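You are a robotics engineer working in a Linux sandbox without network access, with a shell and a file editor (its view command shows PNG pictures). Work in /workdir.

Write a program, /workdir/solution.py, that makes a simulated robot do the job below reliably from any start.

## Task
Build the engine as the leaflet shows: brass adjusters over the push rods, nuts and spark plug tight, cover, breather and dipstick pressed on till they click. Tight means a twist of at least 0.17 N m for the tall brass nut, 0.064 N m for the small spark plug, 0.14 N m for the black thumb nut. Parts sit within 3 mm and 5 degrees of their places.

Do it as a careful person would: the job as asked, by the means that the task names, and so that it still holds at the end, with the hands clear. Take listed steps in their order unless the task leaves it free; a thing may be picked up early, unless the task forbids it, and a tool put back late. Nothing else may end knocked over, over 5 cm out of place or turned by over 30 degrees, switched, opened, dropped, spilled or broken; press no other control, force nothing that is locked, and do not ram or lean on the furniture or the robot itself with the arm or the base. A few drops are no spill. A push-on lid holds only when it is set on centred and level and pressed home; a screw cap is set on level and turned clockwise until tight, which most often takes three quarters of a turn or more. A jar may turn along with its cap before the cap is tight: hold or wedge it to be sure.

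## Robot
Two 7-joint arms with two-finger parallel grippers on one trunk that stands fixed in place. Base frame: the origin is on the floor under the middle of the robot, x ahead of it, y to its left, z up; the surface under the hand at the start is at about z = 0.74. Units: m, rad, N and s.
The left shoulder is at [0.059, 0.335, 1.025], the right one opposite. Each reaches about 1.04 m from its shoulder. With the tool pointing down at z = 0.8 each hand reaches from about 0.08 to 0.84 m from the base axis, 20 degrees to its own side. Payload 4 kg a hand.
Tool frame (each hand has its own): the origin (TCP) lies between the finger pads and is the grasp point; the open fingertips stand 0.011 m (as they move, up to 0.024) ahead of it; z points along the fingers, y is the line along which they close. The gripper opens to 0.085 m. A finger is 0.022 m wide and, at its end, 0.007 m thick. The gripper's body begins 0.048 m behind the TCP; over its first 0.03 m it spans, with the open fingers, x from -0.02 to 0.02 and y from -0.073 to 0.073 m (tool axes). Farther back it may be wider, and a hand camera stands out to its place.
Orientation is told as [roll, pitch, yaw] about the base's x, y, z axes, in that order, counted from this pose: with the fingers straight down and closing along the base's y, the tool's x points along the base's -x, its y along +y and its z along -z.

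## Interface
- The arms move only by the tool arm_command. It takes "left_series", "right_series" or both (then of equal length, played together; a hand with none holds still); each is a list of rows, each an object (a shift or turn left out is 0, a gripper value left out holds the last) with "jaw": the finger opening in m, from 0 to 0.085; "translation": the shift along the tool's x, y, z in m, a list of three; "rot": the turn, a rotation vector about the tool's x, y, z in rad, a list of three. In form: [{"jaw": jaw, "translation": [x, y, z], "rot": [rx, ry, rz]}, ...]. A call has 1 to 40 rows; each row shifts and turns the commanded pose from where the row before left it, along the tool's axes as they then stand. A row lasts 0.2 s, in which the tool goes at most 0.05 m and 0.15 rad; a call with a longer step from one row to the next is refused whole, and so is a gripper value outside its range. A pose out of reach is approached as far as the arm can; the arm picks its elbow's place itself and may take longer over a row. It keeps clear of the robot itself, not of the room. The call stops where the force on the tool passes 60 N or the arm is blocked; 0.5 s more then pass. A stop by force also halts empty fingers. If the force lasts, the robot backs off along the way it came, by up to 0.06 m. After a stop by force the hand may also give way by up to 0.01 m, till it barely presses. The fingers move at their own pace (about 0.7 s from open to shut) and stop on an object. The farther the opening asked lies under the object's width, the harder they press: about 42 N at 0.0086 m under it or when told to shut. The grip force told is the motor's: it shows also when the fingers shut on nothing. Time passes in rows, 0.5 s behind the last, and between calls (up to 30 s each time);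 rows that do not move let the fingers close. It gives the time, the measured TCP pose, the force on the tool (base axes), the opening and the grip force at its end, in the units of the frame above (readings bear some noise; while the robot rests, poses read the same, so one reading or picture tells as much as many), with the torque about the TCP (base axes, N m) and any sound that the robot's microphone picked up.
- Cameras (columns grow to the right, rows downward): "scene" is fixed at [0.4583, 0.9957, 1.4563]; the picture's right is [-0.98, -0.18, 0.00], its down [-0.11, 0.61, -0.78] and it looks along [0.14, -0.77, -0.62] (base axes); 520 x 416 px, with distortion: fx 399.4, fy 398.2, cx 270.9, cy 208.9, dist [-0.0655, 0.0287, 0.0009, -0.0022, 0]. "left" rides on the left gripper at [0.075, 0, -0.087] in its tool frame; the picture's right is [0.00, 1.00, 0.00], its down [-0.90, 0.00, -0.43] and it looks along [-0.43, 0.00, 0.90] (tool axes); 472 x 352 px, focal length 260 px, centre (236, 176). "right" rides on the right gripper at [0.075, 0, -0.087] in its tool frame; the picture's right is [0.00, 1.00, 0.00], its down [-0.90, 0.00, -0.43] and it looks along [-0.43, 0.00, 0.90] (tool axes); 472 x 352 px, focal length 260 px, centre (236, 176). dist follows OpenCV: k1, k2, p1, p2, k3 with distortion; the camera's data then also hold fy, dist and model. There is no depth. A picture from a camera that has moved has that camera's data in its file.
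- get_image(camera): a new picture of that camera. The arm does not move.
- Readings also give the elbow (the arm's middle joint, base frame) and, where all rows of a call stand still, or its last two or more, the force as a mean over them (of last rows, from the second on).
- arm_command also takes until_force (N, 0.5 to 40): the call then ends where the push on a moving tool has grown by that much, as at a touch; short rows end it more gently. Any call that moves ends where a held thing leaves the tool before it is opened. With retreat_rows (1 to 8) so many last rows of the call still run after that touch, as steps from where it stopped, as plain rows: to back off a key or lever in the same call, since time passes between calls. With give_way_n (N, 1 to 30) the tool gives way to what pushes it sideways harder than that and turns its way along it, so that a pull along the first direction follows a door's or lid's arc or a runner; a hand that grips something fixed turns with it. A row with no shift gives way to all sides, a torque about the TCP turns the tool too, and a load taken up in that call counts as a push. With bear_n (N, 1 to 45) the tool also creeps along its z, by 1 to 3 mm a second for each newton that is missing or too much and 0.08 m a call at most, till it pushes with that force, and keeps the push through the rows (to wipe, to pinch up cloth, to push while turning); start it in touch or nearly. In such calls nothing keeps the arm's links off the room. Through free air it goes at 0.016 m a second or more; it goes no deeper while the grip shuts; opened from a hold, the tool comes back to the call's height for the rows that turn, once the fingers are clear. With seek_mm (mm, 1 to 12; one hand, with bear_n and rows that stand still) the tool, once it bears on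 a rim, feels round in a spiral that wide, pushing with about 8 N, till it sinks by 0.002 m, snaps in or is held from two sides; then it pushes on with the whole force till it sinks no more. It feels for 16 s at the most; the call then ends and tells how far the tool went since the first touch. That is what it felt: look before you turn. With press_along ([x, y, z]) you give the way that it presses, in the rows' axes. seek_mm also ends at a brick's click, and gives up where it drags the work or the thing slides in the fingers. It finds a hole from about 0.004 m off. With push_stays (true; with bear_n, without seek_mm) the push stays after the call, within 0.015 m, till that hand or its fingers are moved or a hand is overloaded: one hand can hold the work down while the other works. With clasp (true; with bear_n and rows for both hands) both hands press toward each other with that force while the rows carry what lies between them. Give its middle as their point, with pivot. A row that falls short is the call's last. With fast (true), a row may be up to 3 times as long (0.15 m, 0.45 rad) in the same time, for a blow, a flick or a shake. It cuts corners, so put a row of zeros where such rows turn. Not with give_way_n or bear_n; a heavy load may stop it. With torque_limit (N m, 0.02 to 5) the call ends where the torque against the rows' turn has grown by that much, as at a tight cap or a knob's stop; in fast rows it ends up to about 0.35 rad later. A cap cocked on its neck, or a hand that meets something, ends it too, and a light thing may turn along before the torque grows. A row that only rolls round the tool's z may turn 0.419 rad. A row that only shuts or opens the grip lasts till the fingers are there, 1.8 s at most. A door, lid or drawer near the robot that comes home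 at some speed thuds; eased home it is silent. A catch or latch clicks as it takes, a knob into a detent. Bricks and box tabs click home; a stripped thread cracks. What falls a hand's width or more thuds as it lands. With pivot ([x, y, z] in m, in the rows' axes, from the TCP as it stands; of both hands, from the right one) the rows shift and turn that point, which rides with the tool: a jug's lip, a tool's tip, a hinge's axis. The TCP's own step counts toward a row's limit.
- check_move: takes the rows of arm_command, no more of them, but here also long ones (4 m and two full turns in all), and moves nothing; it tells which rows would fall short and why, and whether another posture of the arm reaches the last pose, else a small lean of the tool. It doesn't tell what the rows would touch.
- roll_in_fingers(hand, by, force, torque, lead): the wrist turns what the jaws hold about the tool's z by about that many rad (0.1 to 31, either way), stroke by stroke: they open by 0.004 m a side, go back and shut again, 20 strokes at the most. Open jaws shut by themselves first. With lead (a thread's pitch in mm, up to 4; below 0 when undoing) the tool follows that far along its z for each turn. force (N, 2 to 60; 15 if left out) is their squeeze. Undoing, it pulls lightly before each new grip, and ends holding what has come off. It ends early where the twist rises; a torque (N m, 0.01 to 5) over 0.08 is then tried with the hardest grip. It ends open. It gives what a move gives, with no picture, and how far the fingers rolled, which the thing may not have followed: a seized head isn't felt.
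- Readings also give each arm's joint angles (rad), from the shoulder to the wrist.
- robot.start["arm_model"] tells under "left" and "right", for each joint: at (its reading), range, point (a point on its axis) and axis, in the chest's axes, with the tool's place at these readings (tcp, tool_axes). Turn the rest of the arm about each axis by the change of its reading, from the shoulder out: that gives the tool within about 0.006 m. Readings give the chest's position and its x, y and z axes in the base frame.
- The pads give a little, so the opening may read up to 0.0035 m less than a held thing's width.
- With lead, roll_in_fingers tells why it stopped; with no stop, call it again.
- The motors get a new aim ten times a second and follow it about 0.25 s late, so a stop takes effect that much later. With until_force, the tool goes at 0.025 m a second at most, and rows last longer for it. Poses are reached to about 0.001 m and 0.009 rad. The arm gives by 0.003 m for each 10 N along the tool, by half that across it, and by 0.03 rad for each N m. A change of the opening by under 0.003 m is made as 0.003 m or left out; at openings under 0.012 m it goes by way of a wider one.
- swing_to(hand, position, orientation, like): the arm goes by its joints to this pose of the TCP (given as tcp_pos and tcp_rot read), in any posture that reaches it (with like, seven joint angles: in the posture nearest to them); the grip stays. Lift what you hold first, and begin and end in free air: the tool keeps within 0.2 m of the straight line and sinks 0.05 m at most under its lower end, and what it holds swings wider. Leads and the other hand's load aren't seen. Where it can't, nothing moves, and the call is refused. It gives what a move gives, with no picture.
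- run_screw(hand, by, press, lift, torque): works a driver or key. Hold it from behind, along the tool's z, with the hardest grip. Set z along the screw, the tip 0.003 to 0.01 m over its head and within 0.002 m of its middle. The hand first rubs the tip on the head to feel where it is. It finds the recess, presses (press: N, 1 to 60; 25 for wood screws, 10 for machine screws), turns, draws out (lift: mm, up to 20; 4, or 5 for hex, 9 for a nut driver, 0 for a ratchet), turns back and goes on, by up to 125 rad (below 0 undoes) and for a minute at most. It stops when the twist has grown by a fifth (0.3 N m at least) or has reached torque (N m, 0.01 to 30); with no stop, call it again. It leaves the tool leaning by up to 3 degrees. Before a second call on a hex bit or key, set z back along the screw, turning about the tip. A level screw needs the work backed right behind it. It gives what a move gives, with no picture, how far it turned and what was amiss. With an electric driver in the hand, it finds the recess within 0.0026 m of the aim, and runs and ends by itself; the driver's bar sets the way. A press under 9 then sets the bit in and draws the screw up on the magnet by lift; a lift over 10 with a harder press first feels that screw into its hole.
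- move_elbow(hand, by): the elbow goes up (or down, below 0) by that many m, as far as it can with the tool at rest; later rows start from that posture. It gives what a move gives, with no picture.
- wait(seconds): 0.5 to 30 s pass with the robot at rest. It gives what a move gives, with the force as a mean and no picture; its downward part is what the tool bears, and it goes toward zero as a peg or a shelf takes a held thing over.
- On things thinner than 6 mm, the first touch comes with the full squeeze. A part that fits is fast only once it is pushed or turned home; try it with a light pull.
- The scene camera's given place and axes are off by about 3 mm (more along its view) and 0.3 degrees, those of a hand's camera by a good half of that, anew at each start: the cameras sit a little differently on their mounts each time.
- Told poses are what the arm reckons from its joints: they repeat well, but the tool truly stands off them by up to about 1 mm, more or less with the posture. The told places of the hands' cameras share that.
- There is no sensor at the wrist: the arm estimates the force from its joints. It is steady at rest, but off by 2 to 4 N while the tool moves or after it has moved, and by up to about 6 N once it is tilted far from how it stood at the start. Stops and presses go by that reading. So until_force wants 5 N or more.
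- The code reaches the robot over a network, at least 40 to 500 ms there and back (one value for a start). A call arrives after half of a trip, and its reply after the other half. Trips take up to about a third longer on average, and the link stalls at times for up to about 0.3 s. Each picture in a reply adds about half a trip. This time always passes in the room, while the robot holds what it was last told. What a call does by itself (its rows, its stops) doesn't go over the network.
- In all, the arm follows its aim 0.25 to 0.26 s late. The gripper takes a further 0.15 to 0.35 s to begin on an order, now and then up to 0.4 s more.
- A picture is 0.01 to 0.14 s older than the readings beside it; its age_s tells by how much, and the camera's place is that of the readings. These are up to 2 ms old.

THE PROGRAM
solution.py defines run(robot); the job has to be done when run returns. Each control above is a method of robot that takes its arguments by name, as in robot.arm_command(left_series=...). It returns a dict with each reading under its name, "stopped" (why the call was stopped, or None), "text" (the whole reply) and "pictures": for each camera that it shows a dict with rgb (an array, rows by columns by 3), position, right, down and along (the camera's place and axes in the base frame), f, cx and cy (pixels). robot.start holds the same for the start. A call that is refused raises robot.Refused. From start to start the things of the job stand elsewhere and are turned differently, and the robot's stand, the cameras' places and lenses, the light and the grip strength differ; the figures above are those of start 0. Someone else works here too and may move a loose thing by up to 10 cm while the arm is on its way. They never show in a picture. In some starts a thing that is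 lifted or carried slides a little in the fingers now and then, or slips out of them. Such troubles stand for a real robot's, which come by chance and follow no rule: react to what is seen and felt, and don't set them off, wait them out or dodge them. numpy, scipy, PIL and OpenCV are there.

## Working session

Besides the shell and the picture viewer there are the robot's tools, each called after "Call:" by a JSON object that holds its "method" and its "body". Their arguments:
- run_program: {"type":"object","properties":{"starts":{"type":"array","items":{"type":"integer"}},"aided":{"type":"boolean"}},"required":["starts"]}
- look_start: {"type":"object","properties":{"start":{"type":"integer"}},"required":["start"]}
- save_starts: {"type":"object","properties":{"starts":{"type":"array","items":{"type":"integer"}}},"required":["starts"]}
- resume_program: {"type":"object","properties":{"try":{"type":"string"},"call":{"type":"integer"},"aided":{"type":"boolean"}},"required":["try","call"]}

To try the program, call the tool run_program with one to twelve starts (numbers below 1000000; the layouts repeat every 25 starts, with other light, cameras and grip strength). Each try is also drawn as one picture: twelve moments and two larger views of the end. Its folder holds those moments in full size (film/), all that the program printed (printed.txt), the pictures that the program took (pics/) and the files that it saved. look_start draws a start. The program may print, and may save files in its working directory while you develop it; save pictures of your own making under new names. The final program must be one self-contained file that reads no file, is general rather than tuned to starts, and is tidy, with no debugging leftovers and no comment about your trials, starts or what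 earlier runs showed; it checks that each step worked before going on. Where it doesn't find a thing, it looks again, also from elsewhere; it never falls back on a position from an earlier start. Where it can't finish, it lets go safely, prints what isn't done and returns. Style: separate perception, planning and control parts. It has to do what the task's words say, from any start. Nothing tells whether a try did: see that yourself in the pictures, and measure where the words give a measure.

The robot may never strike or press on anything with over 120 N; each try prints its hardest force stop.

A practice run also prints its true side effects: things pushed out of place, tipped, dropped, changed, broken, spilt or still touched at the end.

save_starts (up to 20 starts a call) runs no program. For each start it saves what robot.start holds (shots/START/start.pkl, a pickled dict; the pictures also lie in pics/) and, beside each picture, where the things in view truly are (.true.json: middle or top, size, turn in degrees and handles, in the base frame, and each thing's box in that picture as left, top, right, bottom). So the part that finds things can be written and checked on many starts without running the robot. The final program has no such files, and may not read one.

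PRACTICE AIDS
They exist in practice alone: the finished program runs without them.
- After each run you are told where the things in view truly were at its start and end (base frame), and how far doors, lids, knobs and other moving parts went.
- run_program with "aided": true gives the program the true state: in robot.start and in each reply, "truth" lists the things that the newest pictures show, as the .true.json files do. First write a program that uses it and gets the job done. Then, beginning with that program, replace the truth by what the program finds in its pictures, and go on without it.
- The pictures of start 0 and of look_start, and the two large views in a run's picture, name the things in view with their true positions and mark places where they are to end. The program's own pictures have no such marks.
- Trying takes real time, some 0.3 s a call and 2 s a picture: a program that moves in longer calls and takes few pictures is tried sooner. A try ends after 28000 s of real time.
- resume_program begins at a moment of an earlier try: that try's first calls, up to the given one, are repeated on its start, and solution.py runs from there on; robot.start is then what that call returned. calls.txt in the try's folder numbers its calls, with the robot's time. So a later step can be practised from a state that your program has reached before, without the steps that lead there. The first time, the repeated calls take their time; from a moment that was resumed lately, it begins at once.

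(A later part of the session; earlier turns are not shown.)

Call:
{"method": "run_program", "body": {"starts": [252,254,257,259], "aided": true}}

```text
start 252: the program ran to its end; ended at 1540 s after 599 calls; force stops 0; side effects: none; picture: runs/051_start252/film.png
truly, at the start (base frame, m): cam follower middle [0.511, -0.269, 0.754], turned 109.0 degrees; push rod middle [0.75, -0.291, 0.791], turned -90.0 degrees; cam follower middle [0.803, -0.062, 0.754], turned -166.0 degrees; push rod middle [0.75, -0.333, 0.791], turned -90.0 degrees; yellow base gasket middle [0.75, 0.282, 0.753], turned -88.0 degrees; cylinder barrel middle [0.549, 0.309, 0.768], turned 88.0 degrees; copper head gasket middle [0.75, 0.418, 0.753], turned -93.0 degrees; finned cylinder head middle [0.558, 0.472, 0.774], turned -98.0 degrees; rocker assembly middle [0.551, -0.158, 0.756], turned 129.0 degrees; tall brass nut middle [0.545, -0.404, 0.751], turned 136.0 degrees; tall brass nut middle [0.524, -0.062, 0.751], turned 5.0 degrees; tall brass nut middle [0.487, -0.121, 0.751], turned -4.0 degrees; tall brass nut middle [0.683, -0.318, 0.751], turned 153.0 degrees; small spark plug middle [0.75, -0.249, 0.78], turned -90.0 degrees; black thumb nut middle [0.592, -0.302, 0.747], turned 74.0 degrees; red rocker cover middle [0.902, -0.37, 0.762], turned -19.0 degrees
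truly, at the end (base frame, m): cam follower middle [0.511, -0.269, 0.754], turned 109.0 degrees; push rod middle [0.75, -0.291, 0.791], turned -90.0 degrees; cam follower middle [0.803, -0.062, 0.754], turned -166.0 degrees; push rod middle [0.75, -0.333, 0.791], turned -90.0 degrees; yellow base gasket middle [0.751, 0.281, 0.753], turned -88.0 degrees; cylinder barrel middle [0.379, 0.1, 0.768], turned 60.0 degrees; copper head gasket middle [0.75, 0.418, 0.753], turned -93.0 degrees; finned cylinder head middle [0.558, 0.472, 0.774], turned -98.0 degrees; tall brass nut middle [0.545, -0.404, 0.751], turned 136.0 degrees; tall brass nut middle [0.683, -0.318, 0.751], turned 153.0 degrees; black thumb nut middle [0.558, 0.3, 0.747], turned 79.0 degrees; blue breather middle [0.36, 0.26, 0.754], turned -109.0 degrees; yellow dipstick middle [0.421, -0.22, 0.749], turned 30.0 degrees

start 254: the program ran to its end; ended at 1909 s after 743 calls; force stops 0; side effects: none; picture: runs/051_start254/film.png
truly, at the start (base frame, m): cam follower middle [0.657, -0.052, 0.754], turned -143.0 degrees; push rod middle [0.75, -0.191, 0.791], turned -90.0 degrees; cam follower middle [0.485, -0.022, 0.754], turned -90.0 degrees; push rod middle [0.75, -0.233, 0.791], turned -90.0 degrees; yellow base gasket middle [0.75, 0.382, 0.753], turned -88.0 degrees; cylinder barrel middle [0.599, 0.353, 0.768], turned -153.0 degrees; copper head gasket middle [0.755, 0.525, 0.753], turned -93.0 degrees; finned cylinder head middle [0.6, 0.548, 0.774], turned -123.0 degrees; rocker assembly middle [0.579, -0.128, 0.756], turned -141.0 degrees; tall brass nut middle [0.792, 0.093, 0.751], turned 41.0 degrees; tall brass nut middle [0.365, -0.12, 0.751], turned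 131.0 degrees; tall brass nut middle [0.436, -0.323, 0.751], turned 62.0 degrees; tall brass nut middle [0.623, -0.281, 0.751], turned -129.0 degrees; small spark plug middle [0.75, -0.149, 0.78], turned -90.0 degrees; black thumb nut middle [0.449, 0.09, 0.747], turned -152.0 degrees; red rocker cover middle [0.514, -0.215, 0.762], turned -164.0 degrees
truly, at the end (base frame, m): cam follower middle [0.657, -0.052, 0.754], turned -143.0 degrees; push rod middle [0.75, -0.191, 0.791], turned -90.0 degrees; cam follower middle [0.485, -0.022, 0.754], turned -90.0 degrees; push rod middle [0.75, -0.233, 0.791], turned -90.0 degrees; yellow base gasket middle [0.75, 0.382, 0.753], turned -88.0 degrees; cylinder barrel middle [0.38, 0.0, 0.768], turned 180.0 degrees; copper head gasket middle [0.755, 0.525, 0.753], turned -93.0 degrees; finned cylinder head middle [0.6, 0.548, 0.774], turned -123.0 degrees; rocker assembly middle [0.563, -0.076, 0.756], turned 158.0 degrees; tall brass nut middle [0.792, 0.093, 0.751], turned 41.0 degrees; tall brass nut middle [0.365, -0.12, 0.751], turned 131.0 degrees; tall brass nut middle [0.436, -0.323, 0.751], turned 62.0 degrees; tall brass nut middle [0.623, -0.281, 0.751], turned -129.0 degrees; small spark plug middle [0.339, 0.161, 0.748], turned -178.0 degrees; black thumb nut middle [0.44, 0.14, 0.747], turned -156.0 degrees; red rocker cover middle [0.48, -0.16, 0.776], turned 180.0 degrees

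start 257: the program ran to its end; ended at 1120 s after 493 calls; force stops 0; side effects: none; picture: runs/051_start257/film.png
truly, at the start (base frame, m): cam follower middle [0.804, -0.272, 0.754], turned 62.0 degrees; push rod middle [0.7, -0.241, 0.791], turned -90.0 degrees; cam follower middle [0.523, -0.248, 0.754], turned -83.0 degrees; push rod middle [0.7, -0.283, 0.791], turned -90.0 degrees; yellow base gasket middle [0.7, 0.332, 0.753], turned -88.0 degrees; cylinder barrel middle [0.531, 0.346, 0.768], turned 126.0 degrees; copper head gasket middle [0.698, 0.472, 0.753], turned -95.0 degrees; finned cylinder head middle [0.347, 0.384, 0.774], turned 156.0 degrees; rocker assembly middle [0.471, -0.018, 0.756], turned 65.0 degrees; tall brass nut middle [0.596, -0.179, 0.751], turned 61.0 degrees; tall brass nut middle [0.593, -0.435, 0.751], turned -81.0 degrees; tall brass nut middle [0.368, -0.042, 0.751], turned 168.0 degrees; tall brass nut middle [0.728, -0.019, 0.751], turned -157.0 degrees; small spark plug middle [0.7, -0.199, 0.78], turned -90.0 degrees; black thumb nut middle [0.723, 0.079, 0.747], turned -130.0 degrees; red rocker cover middle [0.539, -0.362, 0.762], turned 174.0 degrees
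truly, at the end (base frame, m): cam follower middle [0.804, -0.272, 0.754], turned 62.0 degrees; cam follower middle [0.523, -0.248, 0.754], turned -83.0 degrees; yellow base gasket middle [0.7, 0.332, 0.753], turned -88.0 degrees; cylinder barrel middle [0.531, 0.346, 0.768], turned 126.0 degrees; copper head gasket middle [0.698, 0.472, 0.753], turned -95.0 degrees; finned cylinder head middle [0.439, -0.141, 0.774], turned 150.0 degrees; rocker assembly middle [0.399, 0.059, 0.756], turned -60.0 degrees; tall brass nut middle [0.596, -0.179, 0.751], turned 61.0 degrees; tall brass nut middle [0.593, -0.435, 0.751], turned -81.0 degrees; tall brass nut middle [0.368, -0.042, 0.751], turned 168.0 degrees; tall brass nut middle [0.728, -0.019, 0.751], turned -157.0 degrees; small spark plug middle [0.323, -0.143, 0.773], turned -90.0 degrees; black thumb nut middle [0.723, 0.079, 0.747], turned -130.0 degrees; red rocker cover middle [0.539, -0.362, 0.762], turned 174.0 degrees; blue breather middle [0.602, -0.131, 0.754], turned 89.0 degrees; yellow dipstick middle [0.423, -0.311, 0.749], turned -97.0 degrees
Stopped: zero-size array to reduction operation maximum which has no identity. Not done: spark plug.

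start 259: the program ran to its end; ended at 1378 s after 527 calls; force stops 0; side effects: none; picture: runs/051_start259/film.png
truly, at the start (base frame, m): cam follower middle [0.534, -0.295, 0.754], turned 150.0 degrees; push rod middle [0.7, -0.241, 0.791], turned -90.0 degrees; cam follower middle [0.735, 0.132, 0.754], turned 99.0 degrees; push rod middle [0.7, -0.283, 0.791], turned -90.0 degrees; yellow base gasket middle [0.695, 0.334, 0.753], turned -89.0 degrees; cylinder barrel middle [0.489, 0.338, 0.768], turned 96.0 degrees; copper head gasket middle [0.694, 0.461, 0.753], turned -93.0 degrees; finned cylinder head middle [0.461, 0.477, 0.774], turned 168.0 degrees; rocker assembly middle [0.533, -0.411, 0.756], turned -73.0 degrees; tall brass nut middle [0.621, -0.13, 0.751], turned -146.0 degrees; tall brass nut middle [0.805, -0.064, 0.751], turned 103.0 degrees; tall brass nut middle [0.824, -0.28, 0.751], turned -38.0 degrees; tall brass nut middle [0.657, -0.191, 0.751], turned 111.0 degrees; small spark plug middle [0.7, -0.199, 0.78], turned -90.0 degrees; black thumb nut middle [0.436, -0.04, 0.747], turned -6.0 degrees; red rocker cover middle [0.647, -0.46, 0.762], turned -19.0 degrees
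truly, at the end (base frame, m): cam follower middle [0.534, -0.295, 0.754], turned 150.0 degrees; push rod middle [0.7, -0.241, 0.791], turned -90.0 degrees; cam follower middle [0.735, 0.132, 0.754], turned 99.0 degrees; push rod middle [0.7, -0.283, 0.791], turned -90.0 degrees; yellow base gasket middle [0.695, 0.334, 0.753], turned -89.0 degrees; cylinder barrel middle [0.321, -0.02, 0.768], turned 90.0 degrees; copper head gasket middle [0.694, 0.461, 0.753], turned -93.0 degrees; finned cylinder head middle [0.461, 0.477, 0.774], turned 168.0 degrees; rocker assembly middle [0.4, 0.06, 0.756], turned -120.0 degrees; tall brass nut middle [0.621, -0.13, 0.751], turned -146.0 degrees; tall brass nut middle [0.805, -0.064, 0.751], turned 103.0 degrees; tall brass nut middle [0.824, -0.28, 0.751], turned -38.0 degrees; tall brass nut middle [0.657, -0.191, 0.751], turned 111.0 degrees; small spark plug middle [0.322, 0.257, 0.773], turned -87.0 degrees; black thumb nut middle [0.436, -0.04, 0.747], turned -6.0 degrees; red rocker cover middle [0.44, -0.259, 0.764], turned 121.0 degrees
Stopped: zero-size array to reduction operation maximum which has no identity. Not done: spark plug.
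```

```bash
cd /workdir; for d in runs/051_*; do echo == $d; grep -E " X |TROUBLE|END" $d/log.txt | cut -c1-150; done; tail -12 runs/051_start257/log.txt | cut -c1-180; tail -12 runs/051_start259/log.txt | cut -c1-180
```

```text
== runs/051_start252
  59   159 X lay (6, 7) rocker right [557.3 -167.3 772.2]-51/45 > [387.8 -106.0 765.5]-120/-45 aside c5.3 w49 p14,14
  92   265 X lay (1,) rocker left [368.7 -139.7 768.5]-119/45 > [426.8 12.3 778.4]-120/-45 aside c4.5 w16 p14,14
  99   278   TROUBLE in grasp Trouble the fingers did not close on the rocker as they should
 101   282 X trouble the fingers did not close on the rocker as they should
 149   447 X HELD rocker
 151   450 X DROP rocker [419.9 -0.1 897.5]150/15
 200   603 X HELD rocker
 219   640 X HELD barrel
 221   645 X DROP barrel [359.2 -100.0 897.0]-91/0
 254   752 X HELD barrel
 274   794 X HELD spark plug
 276   800 X DROP spark plug [359.9 -100.0 861.7]150/15
 307   875 X HELD spark plug
 326   916 X HELD rocker cover
 329   928 X DROP rocker cover [359.4 -100.5 907.3]161/45
 361  1012 X HELD rocker cover
 379  1048 X HELD base gasket
 381  1055 X DROP base gasket [418.9 -220.0 880.7]92/0
 427  1171 X HELD base gasket
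 447  1212 X HELD dipstick
 449  1219 X DROP dipstick [360.3 259.9 869.7]124/-30
 495  1323 X HELD dipstick
 513  1360 X HELD breather
 515  1367 X DROP breather [359.4 259.5 913.7]-60/0
 544  1428 X HELD breather
 562  1463 X HELD thumb nut
 564  1468 X DROP thumb nut [320.1 -260.1 868.2]-105/15
 591  1517 X HELD thumb nut
 599  1540 END real 1463 cpu 415
== runs/051_start254
  47   121 X lay (6, 7) rocker left [570.5 -135.6 772.2]-141/45 > [354.0 127.8 765.5]-150/-45 aside c6.0 w49 p9,14
  77   211 X lay (1,) rocker left [347.8 123.1 769.6]29/15 > [387.9 4.3 769.6]30/15 aside c3.2 w49 p14,14
 107   298 X lay (1,) rocker left [388.5 2.9 769.6]30/15 > [447.9 204.3 769.6]30/15 aside c3.2 w49 p14,14
 133   369 X lay (1,) rocker right [421.5 187.2 768.5]-149/45 > [354.1 119.8 778.4]180/-45 aside c5.8 w16 p14,14
 234   683 X HELD rocker
 236   686 X DROP rocker [559.7 -80.4 876.3]60/15
 268   818 X HELD rocker
 286   853 X HELD base gasket
 288   859 X DROP base gasket [380.6 -0.7 885.3]92/0
 339   994 X HELD base gasket
 356  1025 X HELD barrel
 358  1029 X DROP barrel [439.8 199.8 840.8]-153/0
 387  1121 X HELD barrel
 405  1154 X HELD thumb nut
 407  1157 X DROP thumb nut [320.1 159.8 891.2]-165/0
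 440  1237 X HELD thumb nut
 460  1278 X HELD spark plug
 462  1285 X DROP spark plug [339.1 159.8 875.1]165/30
 509  1390 X HELD spark plug
 527  1423 X HELD rocker cover
 529  1426 X DROP rocker cover [479.7 -160.0 911.2]106/15
 559  1499 X trouble the rocker cover does not sit in the fingers as it should
 576  1534   TROUBLE in grasp Trouble the fingers did not close on the rocker cover as they should
 578  1538 X trouble the fingers did not close on the rocker cover as they should
 628  1663 X HELD rocker cover
 646  1697 X HELD dipstick
 648  1704 X DROP dipstick [440.8 240.7 904.7]-131/45
 683  1781 X HELD dipstick
 703  1822 X HELD breather
 705  1828 X DROP breather [339.9 300.0 853.6]-150/15
 735  1887 X HELD breather
 743  1909 END real 1646 cpu 438
== runs/051_start257
  53   131 X lay (6, 7) rocker left [470.4 -18.2 782.4]155/0 > [379.8 60.1 782.4]150/0 aside c0.2 w28 p14,14
  86   221 X lay (6, 7) rocker left [385.3 69.4 772.2]-120/-45 > [336.0 -140.2 765.5]0/45 aside c5.3 w49 p14,14
 115   300 X lay (1,) rocker right [328.4 -142.0 769.6]0/15 > [408.9 59.8 769.6]0/15 aside c3.2 w49 p14,14
 123   312   TROUBLE in grasp Trouble the fingers did not close on the rocker as they should
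 125   315 X trouble the fingers did not close on the rocker as they should
 172   437 X HELD rocker
 174   440 X DROP rocker [439.9 -140.2 907.2]-150/15
 203   513 X HELD rocker
 224   549 X HELD spark plug
 226   553 X DROP spark plug [319.7 -140.9 840.8]150/15
 302   694 X trouble the spark plug is not where it was
 412   948  TROUBLE in choose Trouble no spark plug is in sight and within reach
 412   948 X trouble no spark plug is in sight and within reach
 458  1052  TROUBLE in choose Trouble no spark plug is in sight and within reach
 458  1052 X trouble no spark plug is in sight and within reach
 493  1120 END real 1237 cpu 453
== runs/051_start259
  53   147 X lay (6, 7) rocker right [530.3 -400.8 772.2]-73/-45 > [408.2 46.2 765.5]-60/45 aside c5.2 w49 p14,14
  85   247 X lay (1,) rocker right [389.8 79.0 768.5]-59/-45 > [407.3 47.9 778.4]-60/45 aside c3.9 w16 p14,14
 183   542 X HELD rocker
 185   546 X DROP rocker [400.0 60.4 870.0]150/0
 218   672 X HELD rocker
 254   750 X HELD dipstick
 256   753 X DROP dipstick [440.0 -140.1 852.9]147/-30
 286   819 X HELD dipstick
 306   859 X HELD barrel
 308   864 X DROP barrel [319.9 -20.0 839.3]96/0
 341   974 X HELD barrel
 361  1014 X HELD rocker cover
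 363  1020 X DROP rocker cover [340.2 -179.7 883.5]-109/15
 409  1128 X HELD rocker cover
 431  1181 X HELD breather
 433  1187 X DROP breather [400.2 179.7 875.5]-150/0
 462  1246 X HELD breather
 481  1282 X HELD spark plug
 483  1289 X DROP spark plug [319.2 260.0 855.9]150/15
 527  1378 END real 1237 cpu 323
 447  1002    refine -> push rod by [ 0.1 -0.4  0. ] T[-1.1 -0.3  0. ] tilt 0/0
 447  1002   search -> brass nut [353.5 -39.4 750.9] tilt 90 T[ 0.1 -0.8 -0.1] tilt 90/90
 458  1052   reconsider -> True brass nut [353.0 -39.2 750.9] moved [-0.4  0.7  0. ] score 0.66 T[-0.3 -0.1 -0.1] tilt 90/90
 458  1052  TROUBLE in choose Trouble no spark plug is in sight and within reach
 458  1052 X trouble no spark plug is in sight and within reach
 458  1052  survey 
 482  1092      ! move_elbow ['by 0.04']
 491  1105  take_stock [610.  50.] h6 ['spark plug']
 491  1105    refine -> push rod by [-0.1  0.1  0. ] T[-1.2 -0.2  0. ] tilt 0/0
 491  1105    refine -> push rod by [-0. -0.  0.] T[-1.4 -0.2  0. ] tilt 0/0
 491  1105   search -> spark plug [980.6 154.3 749.5] tilt 93 T[670.9 327.5 -25.2] tilt 0/93
 493  1120 END real 1237 cpu 453
 487  1295  take_stock [321.9 258.  740. ] h0 ['spark plug']
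 490  1300  take_stock [321.9 258.  740. ] h0 ['spark plug']
 493  1308  take_stock [321.9 258.  740. ] h0 ['spark plug']
 493  1308  survey 
 525  1363  take_stock [610.  50.] h0 ['spark plug']
 525  1363   review -> dipstick lead 1.00 moved [1.  2.3 0. ] 3deg score 0.68 
 525  1363   review -> rocker cover lead 1.00 moved [-0.2  3.1  0. ] 0deg score 0.87 T[-0.2  2.1 -0.3] tilt 90/90
 525  1363   review -> brass nut lead 1.00 moved [2.2 0.3 0. ] 2deg score 0.50 T[ 2.9  1.5 -0.1] tilt 90/90
 525  1363    refine -> push rod by [1.2 0.3 0. ] T[1.  0.7 0. ] tilt 0/0
 525  1363    refine -> push rod by [0. 0. 0.] T[0.9 0.7 0. ] tilt 0/0
 525  1363   search -> spark plug [1009.4 308.5 749.5] tilt 93 T[673.7  21.5 -25.2] tilt 0/93
 527  1378 END real 1237 cpu 323
```

```bash
cd /workdir && cat src/40_vision.py
```

```text
# =============================================================================
# Perception: pictures, and finding shapes in them by their colours and edges.
# =============================================================================

class Picture:
    """A picture with its camera's pose and, once that is known, the gripper that shows in it."""

    def __init__(self, data):
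        axes = np.column_stack([data["right"], data["down"], data["along"]])
        self.stand_at(pose(data["position"], Rotation.from_matrix(axes).as_matrix()))
        self.focal = data["f"]
        self.centre = np.array([data["cx"], data["cy"]]) - 0.5
        self.rgb = np.asarray(data["rgb"], np.float32)
        self.size = np.array(self.rgb.shape[1::-1])
        self.tones = cv2.GaussianBlur(np.log(self.rgb + 25), (0, 0), 0.5)
        self.gripper = None

    def stand_at(self, camera):
        self.camera, self.eye, self.to_camera = camera, camera[:3, 3], inverse(camera)

    def project(self, points):
        local = apply(self.to_camera, points)
        return local[..., :2] / np.maximum(local[..., 2:], 1e-3) * self.focal + self.centre

    def frames(self, points, border=3):
        pixels = self.project(points)
        return ((pixels > border) & (pixels < self.size - 1 - border)).all(-1)

    def shows(self, points, things=()):
        """Which of the points are in the picture, hidden neither by the gripper nor by the things."""
        shown = self.frames(points)
        for screen in filter(None, [self.gripper, *things]):
            shown[shown] = ~screen.hides(points[shown], self.eye)
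        return shown

    def share_of(self, shape, place, things=()):
        """How much (0 to 1) of the side that the shape turns to the camera is in view."""
        points = shape.visible_patches(place, self.eye, most=20)[0]
        return self.shows(points, things).sum() / max(len(points), 1)

    def outline(self, shape, place, things=()):
        """The edge points of the shape that show, with their pixels and normals in the picture."""
        points, tangents = shape.visible_edges(apply(inverse(place), self.eye))
        shown = self.shows(apply(place, points), things)
        points, tangents = points[shown], tangents[shown]
        pixels = self.project(apply(place, points))
        runs = unit(self.project(apply(place, points + 0.1 * MM * tangents)) - pixels)
        return points, pixels, runs[:, ::-1] * [1, -1]

    @cached_property
    def colour_maps(self):
        """For each of the colours, how well each pixel matches it, with the mat as the yardstick."""
        logs = np.log(cv2.GaussianBlur(self.rgb, (0, 0), 0.6) + 8)
        tints = np.stack([logs[..., 0] - logs[..., 1], logs[..., 2] - logs[..., 1], logs[..., 1]])
        greenish = (np.abs(tints[0] + 0.22) < 0.11) & (np.abs(tints[1] + 0.18) < 0.13)
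        mat = np.median(tints[:, greenish], 1) if greenish.mean() > 0.02 else np.array([-0.22, -0.18, 4.8])
        tints = (tints - mat[:, None, None]).astype(np.float32)
        maps = [np.prod([np.clip(0.5 + np.minimum(tint - low, high - tint) / softness, 0, 1)
                         for tint, (low, high), softness in zip(tints, ranges, (0.08, 0.08, 0.25))], 0)
                for ranges in COLOURS.values()]
        return np.array(maps, np.float16)

    def discounted(self, things):
        """The same picture, but where the things may account for the colours, these count for
        less, and the mat is not missed."""
        masks = {is_red: np.zeros(self.size[::-1], np.uint8) for is_red in (False, True)}
        for thing in [self.gripper, *things]:
            for body in thing.shape.bodies:
                corners = apply(thing.pose, body.corners)
                if apply(self.to_camera, corners)[:, 2].min() > 0.01:
                    outline = cv2.convexHull(np.rint(self.project(corners)).astype(np.int32))
                    cv2.fillConvexPoly(masks[body.colour == "red"], outline, 1)
        anything, red = (cv2.dilate(mask, np.ones((5, 5))) > 0 for mask in masks.values())
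        other = copy.copy(self)
        other.edge_maps, other.colour_maps = self.edge_maps, self.colour_maps.copy()
        for colour, layer in zip(COLOURS, other.colour_maps):
            layer[anything | red if colour == "red" else anything] *= 0.65
        other.colour_maps[COLOUR_NUMBERS["mat"], anything | red] = 0.8
        return other

    @cached_property
    def edge_maps(self):
        """For each of twelve normals, how clearly an edge runs across it at each pixel."""
        across, down = (cv2.Scharr(self.tones, cv2.CV_32F, *d) / 32 for d in ((1, 0), (0, 1)))
        xx, xy, yy = ((a * b).sum(2) for a, b in ((across, across), (across, down), (down, down)))
        angles = np.arange(12) * math.pi / 6
        maps = [((xx - yy) * math.cos(a) + 2 * xy * math.sin(a)) / (xx + yy + 0.06 ** 2) for a in angles]
        return np.array([cv2.GaussianBlur(m, (0, 0), 0.8) for m in maps], np.float16)

    def look_up(self, maps, layers, points):
        """The maps' values, each point in its own layer, where the points fall."""
        pixels = np.clip(np.rint(self.project(points)), 0, self.size - 1).astype(int)
        return maps[layers, pixels[..., 1], pixels[..., 0]].astype(np.float32)

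    def edge_scores(self, shape, place, shifts, things=()):
        """How well the shape's edges lie on the picture's after each shift, and how many show."""
        points, _, normals = self.outline(shape, place, things)
        if len(points) < 8:
            return np.zeros(len(shifts)), 0
        some = some_of(np.arange(len(points)), 160)
        layers = np.rint(np.arctan2(normals[some, 1], normals[some, 0]) * 12 / math.pi).astype(int) % 12
        moved = apply(place, points[some]) + shifts[:, None]
        return self.look_up(self.edge_maps, layers, moved).mean(1), len(points)

    def colour_scores(self, shape, place, shifts, things=()):
        """How well the shape's colours match the picture's after each shift, and how many show."""
        points, colours = shape.visible_patches(place, self.eye)
        shown = self.shows(points, things)
        if not shown.any():
            return np.zeros(len(shifts)), 0
        return self.look_up(self.colour_maps, colours[shown], points[shown] + shifts[:, None]).mean(1), shown.sum()

    def nearest_edges(self, pixels, normals, reach):
        """For each pixel, how far along its normal an edge lies, and how clear that is (0 to 1)."""
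        steps = np.arange(-2 * math.ceil(reach) - 2, 2 * math.ceil(reach) + 3) / 2
        lines = pixels[:, None] + steps[:, None] * normals[:, None]
        aside = normals[:, None, ::-1] * [1, -1]
        profiles = sum(sample(self.tones, lines + k * aside) for k in (-0.8, 0, 0.8)) / 3
        slopes = np.linalg.norm(profiles[:, 2:] - profiles[:, :-2], axis=2)
        before, here, after = slopes[:, :-2], slopes[:, 1:-1], slopes[:, 2:]
        clarity = np.where((here >= before) & (here > after), here ** 2 / (here ** 2 + 0.12 ** 2), 0)
        offsets = steps[2:-2] + 0.25 * (after - before) / np.maximum(2 * here - before - after, 1e-6)
        best = np.argmax(clarity * np.sqrt(here) * np.exp(-(steps[2:-2] / reach) ** 2), 1)
        rows = np.arange(len(pixels))
        return np.clip(offsets[rows, best], -reach - 1, reach + 1), clarity[rows, best]


def sample(image, pixels):
    """The image's values at an array (rows by columns by 2) of pixels."""
    return cv2.remap(image, pixels.astype(np.float32), None, cv2.INTER_LINEAR,
                     borderMode=cv2.BORDER_REPLICATE)


def grid(spans, step, axes=np.eye(3)):
    """Shifts on a grid that reaches this far to both sides along each of the axes."""
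    lines = [np.arange(-round(span / step), round(span / step) + 1) * step for span in spans]
    return np.stack(np.meshgrid(*lines), -1).reshape(-1, len(spans)) @ axes[:, :len(spans)].T


@dataclass
class Sighting:
    """A pose for a shape, with how well its edges and its colours (0 to 1) bear it out,
    and by how much its score leads that of poses which look much the same."""
    pose: np.ndarray
    edges: float
    colours: float
    lead: float = 1.0

    @property
    def score(self):
        return math.sqrt(max(self.edges, 0) * self.colours)


class View:
    """What some pictures show between the things that are known to be there."""

    def __init__(self, pictures, things=()):
        self.pictures, self.things = list(pictures), list(things)

    def scores(self, shape, place, shifts=np.zeros((1, 3))):
        """How well the edges and how well the colours match after each of the shifts."""
        means = []
        for measure in (Picture.edge_scores, Picture.colour_scores):
            results = [measure(picture, shape, place, shifts, self.things) for picture in self.pictures]
            total = sum((scores * count for scores, count in results), np.zeros(len(shifts)))
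            means.append(total / max(sum(count for _, count in results), 1))
        return means

    def judge(self, shape, place):
        edges, colours = self.scores(shape, place)
        return Sighting(place, float(edges[0]), float(colours[0]))

    def best_of(self, shape, places, shifts, costs=0.0):
        """The best match among the poses after any of the shifts."""
        best = []
        for place in places:
            edges, colours = self.scores(shape, place, shifts)
            totals = edges + 0.5 * colours - costs
            best.append((totals.max(), shift(*shifts[totals.argmax()]) @ place))
        return max(best, key=lambda pair: pair[0])[1]

    def fit(self, shape, guess, freedom, about=None, reaches=(3, 2, 1.5, 1.5)):
        """Moves the shape from the guess until its edges lie on those of the pictures.

        freedom is the spread allowed in three shifts and three turns, in the axes of about
        (by default the base's, at the shape's middle); 0 holds that one fixed.
        """
        about = shift(*apply(guess, shape.middle)) if about is None else about
        held, spread = inverse(about) @ guess, np.array(freedom, float)
        basis = np.diag(spread)[spread > 0]

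        def placed(values):
            twist = values @ basis
            return about @ shift(*twist[:3]) @ turn(*twist[3:]) @ held

        values = np.zeros(len(basis))
        for reach in reaches:
            nudged = [placed(values + 0.01 * nudge) for nudge in np.eye(len(basis))]
            slopes, offsets, clarity = self._edge_offsets(shape, placed(values), nudged, reach)
            slopes, step = slopes / 0.01, np.zeros(len(basis))
            for _ in range(4):
                weights = clarity / (1 + ((offsets - slopes @ step) / (0.4 * reach)) ** 2) ** 2
                step = np.linalg.solve(slopes.T * weights @ slopes + np.eye(len(basis)),
                                       slopes.T @ (weights * offsets) - values)
            values = values + step
        return placed(values)

    def _edge_offsets(self, shape, place, nudged, reach):
        """For each edge point: how far each nudged pose moves it, and the edge found near it."""
        rows = [(np.zeros((0, len(nudged))), np.zeros(0), np.zeros(0))]
        for picture in self.pictures:
            points, pixels, normals = picture.outline(shape, place, self.things)
            if len(points):
                moved = np.array([picture.project(apply(other, points)) - pixels for other in nudged])
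                rows.append((np.sum(moved * normals, 2).T, *picture.nearest_edges(pixels, normals, reach)))
        return [np.concatenate(column) for column in zip(*rows)]

    def best_for(self, part, place, count=3):
        """The view through those of its pictures that show the part fullest and closest."""
        middle = apply(place, part.middle)

        def worth(picture):
            return picture.share_of(part, place, self.things) / np.linalg.norm(picture.eye - middle)

        return View(sorted(self.pictures, key=worth, reverse=True)[:count], self.things)

    def settle(self, part, place, reach, spin):
        """A sighting of a part that rests within reach and within the angle spin of this pose."""
        turns = part.can_turn(place)
        while True:
            middle, step = apply(place, part.middle), max(reach / 7, 0.6 * MM)
            angles = np.linspace(-spin, spin, 5) if turns else [0]
            places = [spun(place, angle, middle) for angle in angles]
            place = self.best_of(part, places, grid([reach] * 2, step))
            if reach < 7 * MM and (spin < 0.15 or not turns):
                break
            reach, spin = reach / 2, spin / 2.5
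        return self.judge(part, self.fit(part, place, (3 * MM, 3 * MM, 0, 0, 0, 0.05 * turns)))

    def settle_freely(self, part, place):
        """A sighting of a part that may lie on something, and so be higher than at this pose, and tilted."""
        for reach, tilt in ((6 * MM, 6 * DEG), (3 * MM, 3 * DEG), (1.5 * MM, 1.5 * DEG)):
            middle = apply(place, part.middle)
            places = [shift(*middle) @ turn(*lean) @ shift(*-middle) @ place for lean in grid((tilt, tilt), tilt)]
            place = self.best_of(part, places, grid([reach] * 3, reach / 3))
        place = self.fit(part, place, (2 * MM, 2 * MM, 2 * MM, 0.03, 0.03, 0.05))
        return self.judge(part, raised(place, max(TABLE - Thing(part, place).lowest, 0)))

    def candidates(self, part, rest, spots, most):
        """Rough poses, the likeliest first, for the part lying like rest on one of the spots:
        its colours show inside its outline, and the mat outside."""
        points, colours, halo = part.seen_from_above(rest)
        main = np.bincount(colours).argmax()
        own = points[colours == main]
        anchor = own[np.argmin(np.linalg.norm(own - own.mean(0), axis=1) + 1.2 * np.maximum(own[:, 2] - 0.06, 0))]
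        centring = shift(-anchor[0], -anchor[1], 0)
        seen = self._matches(spots + UP * anchor[2], main)
        likely = np.nansum(seen, 0) > 0.3 * np.maximum(np.isfinite(seen).sum(0), 1)
        spots, shown = spots[likely], np.isfinite(seen[:, likely])
        if not len(spots):
            return []
        count = max(24, round(part.radius / (5 * MM))) if part.can_turn(rest) else 1
        frames = [turn(z=2 * math.pi * k / count) @ centring for k in range(count)]
        scores = np.array([self._mean_match(spots, shown, apply(frame, points), colours)
                           * self._mean_match(spots, shown, apply(frame, halo), COLOUR_NUMBERS["mat"])
                           for frame in frames])
        found = []
        while len(found) < most and scores.max() > 0.15:
            row, column = np.unravel_index(scores.argmax(), scores.shape)
            found.append(shift(*spots[column]) @ frames[row] @ rest)
            scores[:, np.linalg.norm(spots - spots[column], axis=1) < min(0.5 * part.radius, 0.04)] = 0
        return found

    def _matches(self, points, colour):
        """For each picture and point, how well it has the colour; not a number where it is hidden."""
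        matches = np.array([picture.look_up(picture.colour_maps, colour, points) for picture in self.pictures])
        promising = matches.max(0) > 0.4
        for picture, row in zip(self.pictures, matches):
            shown = promising.copy()
            shown[promising] = picture.shows(points[promising], self.things)
            row[~shown] = np.nan
        return matches

    def _mean_match(self, spots, shown, offsets, colours):
        """For each spot, how well the points round it have their colours in the pictures that show it."""
        total, count = np.zeros(len(spots)), np.full(len(spots), 0.3 * len(offsets))
        for picture, mask in zip(self.pictures, shown):
            probes = spots[mask, None] + offsets
            inside = picture.frames(probes)
            total[mask] += np.sum(picture.look_up(picture.colour_maps, colours, probes) * inside, 1)
            count[mask] += inside.sum(1)
        return total / count

    def search(self, part, rest, spots, most):
        """Sightings, one by one, of the part lying like rest on one of the spots."""
        for rough in self.candidates(part, rest, spots, most):
            yield self.best_for(part, rough).home_in(part, rough, min(3 * MM + part.radius / 4, 0.025))

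    def home_in(self, part, rough, reach):
        """Identifies the part. A large one may be out of reach at first, so that is repeated while it helps."""
        sighting = self.identify(part, rough, reach)
        while part.radius > 0.06 and sighting.score > 0.25:
            better = self.identify(part, sighting.pose, reach)
            if better.score < sighting.score + 0.02:
                break
            sighting = better
        return sighting

    def identify(self, part, rough, reach):
        """A sighting of the part within reach of the rough pose, which may be the wrong way round."""
        spin = min(reach / part.radius, 0.4)
        best, *others = sorted((self.settle(part, guess, reach, spin) for guess in part.look_alikes(rough)),
                               key=lambda sighting: -sighting.score)
        return replace(best, lead=best.score - others[0].score) if others else best


class Camera:
    """A hand's camera. It sits a little off the place that its pictures tell."""

    def __init__(self):
        self.told_mount = self.mount = CAMERA_MOUNT
        self.calibrated = False

    def calibrate(self, shots, tools):
        """Learns the true mount from how the open fingers show in shots from these tool poses."""
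        view = View(Picture(shot) for shot in shots)
        told = [apply(inverse(tool), picture.eye) for tool, picture in zip(tools, view.pictures)]
        self.told_mount = pose(np.mean(told, 0), CAMERA_MOUNT[:3, :3])
        for picture in view.pictures:
            picture.stand_at(CAMERA_MOUNT)
        shifts = grid([9 * MM] * 3, 0.75 * MM)
        scores = sum(picture.edge_scores(OPEN_PADS, np.eye(4), shifts)[0] for picture in view.pictures)
        pads = view.fit(OPEN_PADS, shift(*shifts[scores.argmax()]), [20 * MM] * 3 + [0.002] * 3,
                        reaches=(2, 1.5, 1.5, 1.5))
        self.mount, self.calibrated = inverse(pads) @ CAMERA_MOUNT, True

    def picture(self, shot, opening):
        picture = Picture(shot)
        tool = picture.camera @ inverse(self.told_mount)
        picture.stand_at(tool @ self.mount)
        picture.gripper = Thing(fingers(round(opening / MM)), tool)
        return picture


def sight_load(picture, load):
    """A sighting, in the tool's frame, of the load. It may sit a little off between the pads,
    or its weight may have slid it further, either as it was lifted or as it hangs now."""
    view, tool, part = View([picture]), picture.gripper.pose, load.shape
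    slides = [unit(down * [1, 0, 1]) * k * MM for down in (load.down, -tool[2, :3]) for k in range(3, 11)]
    offsets = np.vstack([grid((2 * MM, 0, 2 * MM), MM), slides])
    shifts, lengths = offsets @ tool[:3, :3].T, np.linalg.norm(offsets, axis=1) / MM
    edges = view.scores(part, tool @ load.pose, shifts)[0]
    best = np.argmax(edges - np.minimum(0.06 * lengths, 0.17 + 0.008 * lengths))
    freedom = (0.5 * MM, 0.1 * MM, 0.5 * MM, 0.001, 0.003, 0.001)
    seen = view.fit(part, shift(*shifts[best]) @ tool @ load.pose, freedom, about=tool @ shift(*load.pinch))
    sighting = view.judge(part, seen)
    return Sighting(inverse(tool) @ seen, sighting.edges, sighting.colours)
```

```bash
cd /workdir && awk '$1>=59 && $1<=150' runs/051_start252/log.txt | cut -c1-160 | grep -v refine; echo; awk '$1>=86 && $1<=140' runs/051_start257/log.txt | cut -c1-160| grep -v refine; echo; awk '$1>=529 && $1<=630' runs/051_start254/log.txt | cut -c1-160| grep -v refine
```

```text
  59   159 review -> rocker lead 0.12 moved [ 0. -0.  0.] 0deg score 0.67 T[-0.5 -0.4  0.2] tilt 0/0
  59   159 X lay (6, 7) rocker right [557.3 -167.3 772.2]-51/45 > [387.8 -106.0 765.5]-120/-45 aside c5.3 w49 p14,14
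  59   159 pick_up rocker right [557.3 -167.3 772.2]-51/45 > [387.8 -106.0 765.5]-120/-45 aside c5.3 w49 p14,14
  62   166  review -> rocker lead 1.00 moved [-0.1 -0.2  0. ] 0deg score 0.74 T[-0.6 -0.6  0.2] tilt 0/0
  67   178  grasp -> w 48.9 off [50.5 0.1 -49.5](-0.0 0.1 -0.1)
  67   178 set_down [371.7 -133.9 754.4](29.6 110.4 110.4)
  68   180     ! move_elbow ['by 0.04']
  87   229 reconsider -> True rocker [372.1 -133.6 754.4] moved [0.1 0.5 0. ] score 0.60 T[1.1 0.5 0.4] tilt 90/90
  92   265 review -> rocker lead 0.29 moved [-0.3 -0.9  0. ] 1deg score 0.54 T[ 0.8 -0.4  0.4] tilt 90/90
  92   265 X lay (1,) rocker left [368.7 -139.7 768.5]-119/45 > [426.8 12.3 778.4]-120/-45 aside c4.5 w16 p14,14
  92   265 pick_up rocker left [368.7 -139.7 768.5]-119/45 > [426.8 12.3 778.4]-120/-45 aside c4.5 w16 p14,14
  95   269  review -> rocker lead 1.00 moved [-0.2  0.4  0. ] 0deg score 0.72 T[ 0.6 -0.   0.4] tilt 90/90
  99   278   TROUBLE in grasp Trouble the fingers did not close on the rocker as they should
 101   282 X trouble the fingers did not close on the rocker as they should
 104   287  take_stock [ 380. -120.  740.] h0 ['rocker']
 104   287   review -> dipstick lead 1.00 moved [ 1.3 -1.6  0. ] 1deg score 0.76 
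 104   287   search -> rocker [406.0 -85.1 746.1] tilt 69 T[ 0.7  0.2 -0.1] tilt 69/69
 115   341   reconsider -> True rocker [406.3 -84.7 746.1] moved [0.2 0.4 0. ] score 0.57 T[ 0.9  0.6 -0.1] tilt 69/69
 115   341 choose -> rocker left [427.8 -69.9 768.1]-145/-24 > [425.8 9.6 772.2]60/45 aside c7.3 w49 p14,14
 115   341  choose -> rocker left [427.8 -69.9 768.1]-145/-24 > [425.8 9.6 772.2]60/45 aside c7.3 w49 p14,14
 120   380  review -> rocker lead 0.24 moved [-0.1 -0.6  0. ] 0deg score 0.52 T[ 0.8 -0.  -0.1] tilt 69/69
 120   380  pick_up rocker left [427.7 -70.5 768.1]-145/-24 > [425.8 9.6 772.2]60/45 aside c7.5 w49 p14,14
 123   385   review -> rocker lead 1.00 moved [0.3 0.3 0. ] 0deg score 0.65 T[ 1.2  0.3 -0.1] tilt 69/69
 128   398   grasp -> w 48.9 off [-28.3 0.3 -64.5](0.0 0.2 0.3)
 128   398  set_down [420.2 -0.1 740.0](0.0 0.0 -30.0)
 134   415 choose -> rocker right [416.6 2.0 781.8]150/15 > [594.3 49.7 954.8]-180/15 final c0.4 w28 p14,14
 135   419    ! move_elbow ['by 0.18']
 140   432 review -> rocker lead 0.17 moved [ 0.7 -0.2  0. ] 0deg score 0.73 T[ 0.7 -0.2  0.1] tilt 0/0
 140   432 pick_up rocker right [417.3 1.8 781.8]150/15 > [594.3 49.7 954.8]-180/15 final c0.3 w28 p14,14
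 143   436  review -> rocker lead 1.00 moved [-0.1  0.   0. ] 0deg score 0.72 T[ 0.6 -0.2  0.1] tilt 0/0
 148   447  grasp -> w 28.4 off [18.3 -0.1 -68.7](-0.1 0.0 -0.1)
 149   447 sight_load -> 0.54/1.00 mid [-0.1 -0.   0. ] turn [ 0. -0. -0.] T[ 0.5 -0.2  0.6] tilt 0/0
 149   447 X HELD rocker

  86   221 review -> rocker lead 0.12 moved [0.7 0.7 0. ] 0deg score 0.71 T[-0.1  0.6  0.2] tilt 0/0
  86   221 X lay (6, 7) rocker left [385.3 69.4 772.2]-120/-45 > [336.0 -140.2 765.5]0/45 aside c5.3 w49 p14,14
  86   221 pick_up rocker left [385.3 69.4 772.2]-120/-45 > [336.0 -140.2 765.5]0/45 aside c5.3 w49 p14,14
  89   224  review -> rocker lead 1.00 moved [-0.3 -0.1  0. ] 1deg score 0.58 T[-0.4  0.5  0.2] tilt 0/0
  94   234  grasp -> w 48.8 off [-49.8 0.1 -49.7](-0.0 0.3 -0.0)
  94   234 set_down [303.9 -140.2 754.4](-69.3 69.3 -69.3)
 101   253    ! move_elbow ['by 0.08']
 112   273 reconsider -> True rocker [303.4 -141.8 754.4] moved [-0.5 -1.5  0. ] score 0.57 T[ 0.5 -0.5  0.4] tilt 90/90
 115   300 review -> rocker lead 0.34 moved [-0.  -0.3  0. ] 0deg score 0.66 T[ 0.5 -0.8  0.4] tilt 90/90
 115   300 X lay (1,) rocker right [328.4 -142.0 769.6]0/15 > [408.9 59.8 769.6]0/15 aside c3.2 w49 p14,14
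 115   300 pick_up rocker right [328.4 -142.0 769.6]0/15 > [408.9 59.8 769.6]0/15 aside c3.2 w49 p14,14
 116   303     ! move_elbow ['by 0.08']
 119   305  review -> rocker lead 1.00 moved [-0.4  0.2  0. ] 0deg score 0.70 T[ 0.1 -0.6  0.4] tilt 90/90
 123   312   TROUBLE in grasp Trouble the fingers did not close on the rocker as they should
 125   315 X trouble the fingers did not close on the rocker as they should
 130   328  take_stock [ 320. -140.  740.] h0 ['rocker']
 130   328   review -> rocker cover lead 1.00 moved [ 3.5 -0.7  0. ] 0deg score 0.87 T[ 2.7 -1.3  0.5] tilt 0/0
 130   328   review -> dipstick lead 1.00 moved [ 2.5 -0.6  0. ] 1deg score 0.72 T[ 1.6 -1.4  0.6] tilt 90/90
 130   328   review -> brass nut lead 1.00 moved [1.2 1.5 0. ] 1deg score 0.52 T[ 1.3  0.6 -0.1] tilt 90/90
 130   328   search -> rocker [266.1 -210.1 754.4] tilt 90 T[ 4.7 -2.1  2.4] tilt 69/90
 139   350   reconsider -> True rocker [262.3 -210.4 746.1] moved [-4.4  2.6 -2.4] score 0.58 T[ 0.4  0.5 -0.1] tilt 69/69
 139   350 choose -> rocker right [288.3 -212.7 768.1]175/-24 > [405.8 50.4 772.2]-60/45 aside c7.4 w49 p14,14
 139   350  choose -> rocker right [288.3 -212.7 768.1]175/-24 > [405.8 50.4 772.2]-60/45 aside c7.4 w49 p14,14

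 529  1426 X DROP rocker cover [479.7 -160.0 911.2]106/15
 530  1428   ! arm_command ['heard: thud']
 533  1432  take_stock [ 479.9 -161.9  740. ] h0 ['rocker cover']
 533  1432   review -> brass nut lead 1.00 moved [-1.1  1.8  0. ] 1deg score 0.73 T[ 0.2  1.1 -0.1] tilt 90/90
 533  1432   review -> brass nut lead 1.00 moved [-1.3  1.6  0. ] 2deg score 0.71 T[-0.2  0.7 -0.1] tilt 90/90
 533  1432   review -> rocker lead 1.00 moved [0.  3.2 0. ] 9deg score 0.59 T[-1.3 -0.2  0.1] tilt 0/0
 533  1432   search -> rocker cover [535.1 -145.9 740.0] tilt 0 T[-7.9 -2.9 -8.5] tilt 135/0
 539  1451      ! move_elbow ['by 0.04']
 545  1460   reconsider -> True rocker cover [556.6 -137.9 763.7] moved [0.4 0.5 1.2] score 0.54 T[-7.6 -2.4 -7.3] tilt 135/90
 545  1460 choose -> rocker cover left [527.5 -148.2 772.5]20/-45 > [597.6 158.8 946.4]90/45 final c5.1 w71 p12,12
 550  1484 review -> rocker cover lead 0.21 moved [-0.7 -0.5  0. ] 0deg score 0.80 T[-8.3 -2.9 -7.3] tilt 135/90
 550  1484 pick_up rocker cover left [526.8 -148.7 772.5]20/-45 > [597.6 158.8 946.4]90/45 final c4.9 w71 p12,12
 553  1488  review -> rocker cover lead 1.00 moved [-1.7 -0.7  0. ] 1deg score 0.46 T[-10.   -3.6  -7.3] tilt 135/90
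 558  1499  grasp -> w 72.0 off [-50.3 0.4 -49.2](0.2 0.0 -0.0)
 559  1499 sight_load -> 0.14/0.75 mid [-0.2  0.  -0.4] turn [ 0.  0. -0.] T[-10.   -3.9  -7.1] tilt 135/90
 559  1499 X trouble the rocker cover does not sit in the fingers as it should
 559  1499 set_down [451.2 259.5 763.7](-29.6 -110.4 110.4)
 565  1515 choose -> rocker cover left [435.8 232.7 772.5]60/-45 > [597.6 158.8 946.4]90/45 final c4.9 w71 p12,12
 566  1518    ! move_elbow ['by 0.05']
 569  1521 review -> rocker cover lead 0.11 moved [13.2 15.2  0. ] 18deg score 0.42 T[ -1.8 -18.8   1.7] tilt 180/90
 569  1521 pick_up rocker cover left [447.0 249.6 772.5]42/-45 > [597.6 158.8 946.4]90/45 final c6.3 w71 p9,12
 572  1525  review -> rocker cover lead 1.00 moved [-0.8  1.5  0. ] 3deg score 0.34 T[ -2.5 -17.3   1.7] tilt 180/90
 576  1534   TROUBLE in grasp Trouble the fingers did not close on the rocker cover as they should
 578  1538 X trouble the fingers did not close on the rocker cover as they should
 583  1551  take_stock [446.  251.4 740. ] h0 ['rocker cover']
 583  1551   review -> spark plug lead 1.00 moved [0.5 2.5 0. ] 0deg score 0.58 T[ 0.5  1.5 -0.2] tilt 94/93
 583  1551   search -> rocker cover [480.2 272.8 740.0] tilt 0 T[-0.8  3.8  0.5] tilt 180/0
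 594  1576   reconsider -> True rocker cover [481.3 268.8 785.0] moved [ 1.1 -4.   0. ] score 0.89 T[ 0.3 -0.2  0.5] tilt 180/180
 594  1576 choose -> rocker cover right [469.4 273.2 775.7]160/45 > [480.0 -146.8 788.3]-90/-45 aside c10.7 w48 p14,9
 594  1576  choose -> rocker cover right [469.4 273.2 775.7]160/45 > [480.0 -146.8 788.3]-90/-45 aside c10.7 w48 p14,9
 599  1602  review -> rocker cover lead 0.37 moved [-0.4  0.6  0. ] 1deg score 0.89 T[-0.1  0.4  0.5] tilt 180/180
 599  1602  pick_up rocker cover right [468.9 273.7 775.7]160/45 > [480.0 -146.8 788.3]-90/-45 aside c10.7 w48 p14,9
 602  1607   review -> rocker cover lead 1.00 moved [-0.7 -0.1  0. ] 0deg score 0.90 T[-0.8  0.3  0.5] tilt 180/180
 607  1618   grasp -> w 47.9 off [49.4 -0.1 -50.1](0.0 -0.1 -0.1)
 607  1618  set_down [480.0 -137.5 775.6](69.3 -69.3 69.3)
 613  1634 choose -> rocker cover right [480.0 -179.3 783.3]90/-45 > [589.8 149.9 957.3]-180/45 final c3.2 w48 p14,14
 616  1641 review -> rocker cover lead 0.04 moved [-0.3 -0.   0. ] 0deg score 0.81 T[ 0.7 -1.  -0.4] tilt 90/90
 619  1646 review -> rocker cover lead 0.28 moved [0.1 0.3 0. ] 0deg score 0.84 T[ 0.8 -0.7 -0.4] tilt 90/90
 619  1646 pick_up rocker cover right [479.7 -179.0 783.3]90/-45 > [589.8 149.9 957.3]-180/45 final c3.0 w48 p14,14
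 622  1652  review -> rocker cover lead 1.00 moved [ 0.3 -0.1  0. ] 0deg score 0.92 T[ 1.  -0.7 -0.4] tilt 90/90
 627  1663  grasp -> w 47.9 off [-49.3 0.7 -50.3](0.0 0.0 0.0)
 628  1663 sight_load -> 0.85/1.00 mid [-0.4 -0.  -0.1] turn [-0. -0.  0.] T[ 0.5 -0.5 -0.5] tilt 90/90
 628  1663 X HELD rocker cover
 628  1663 set_down [480.0 -137.5 775.6](69.3 -69.3 69.3)
```

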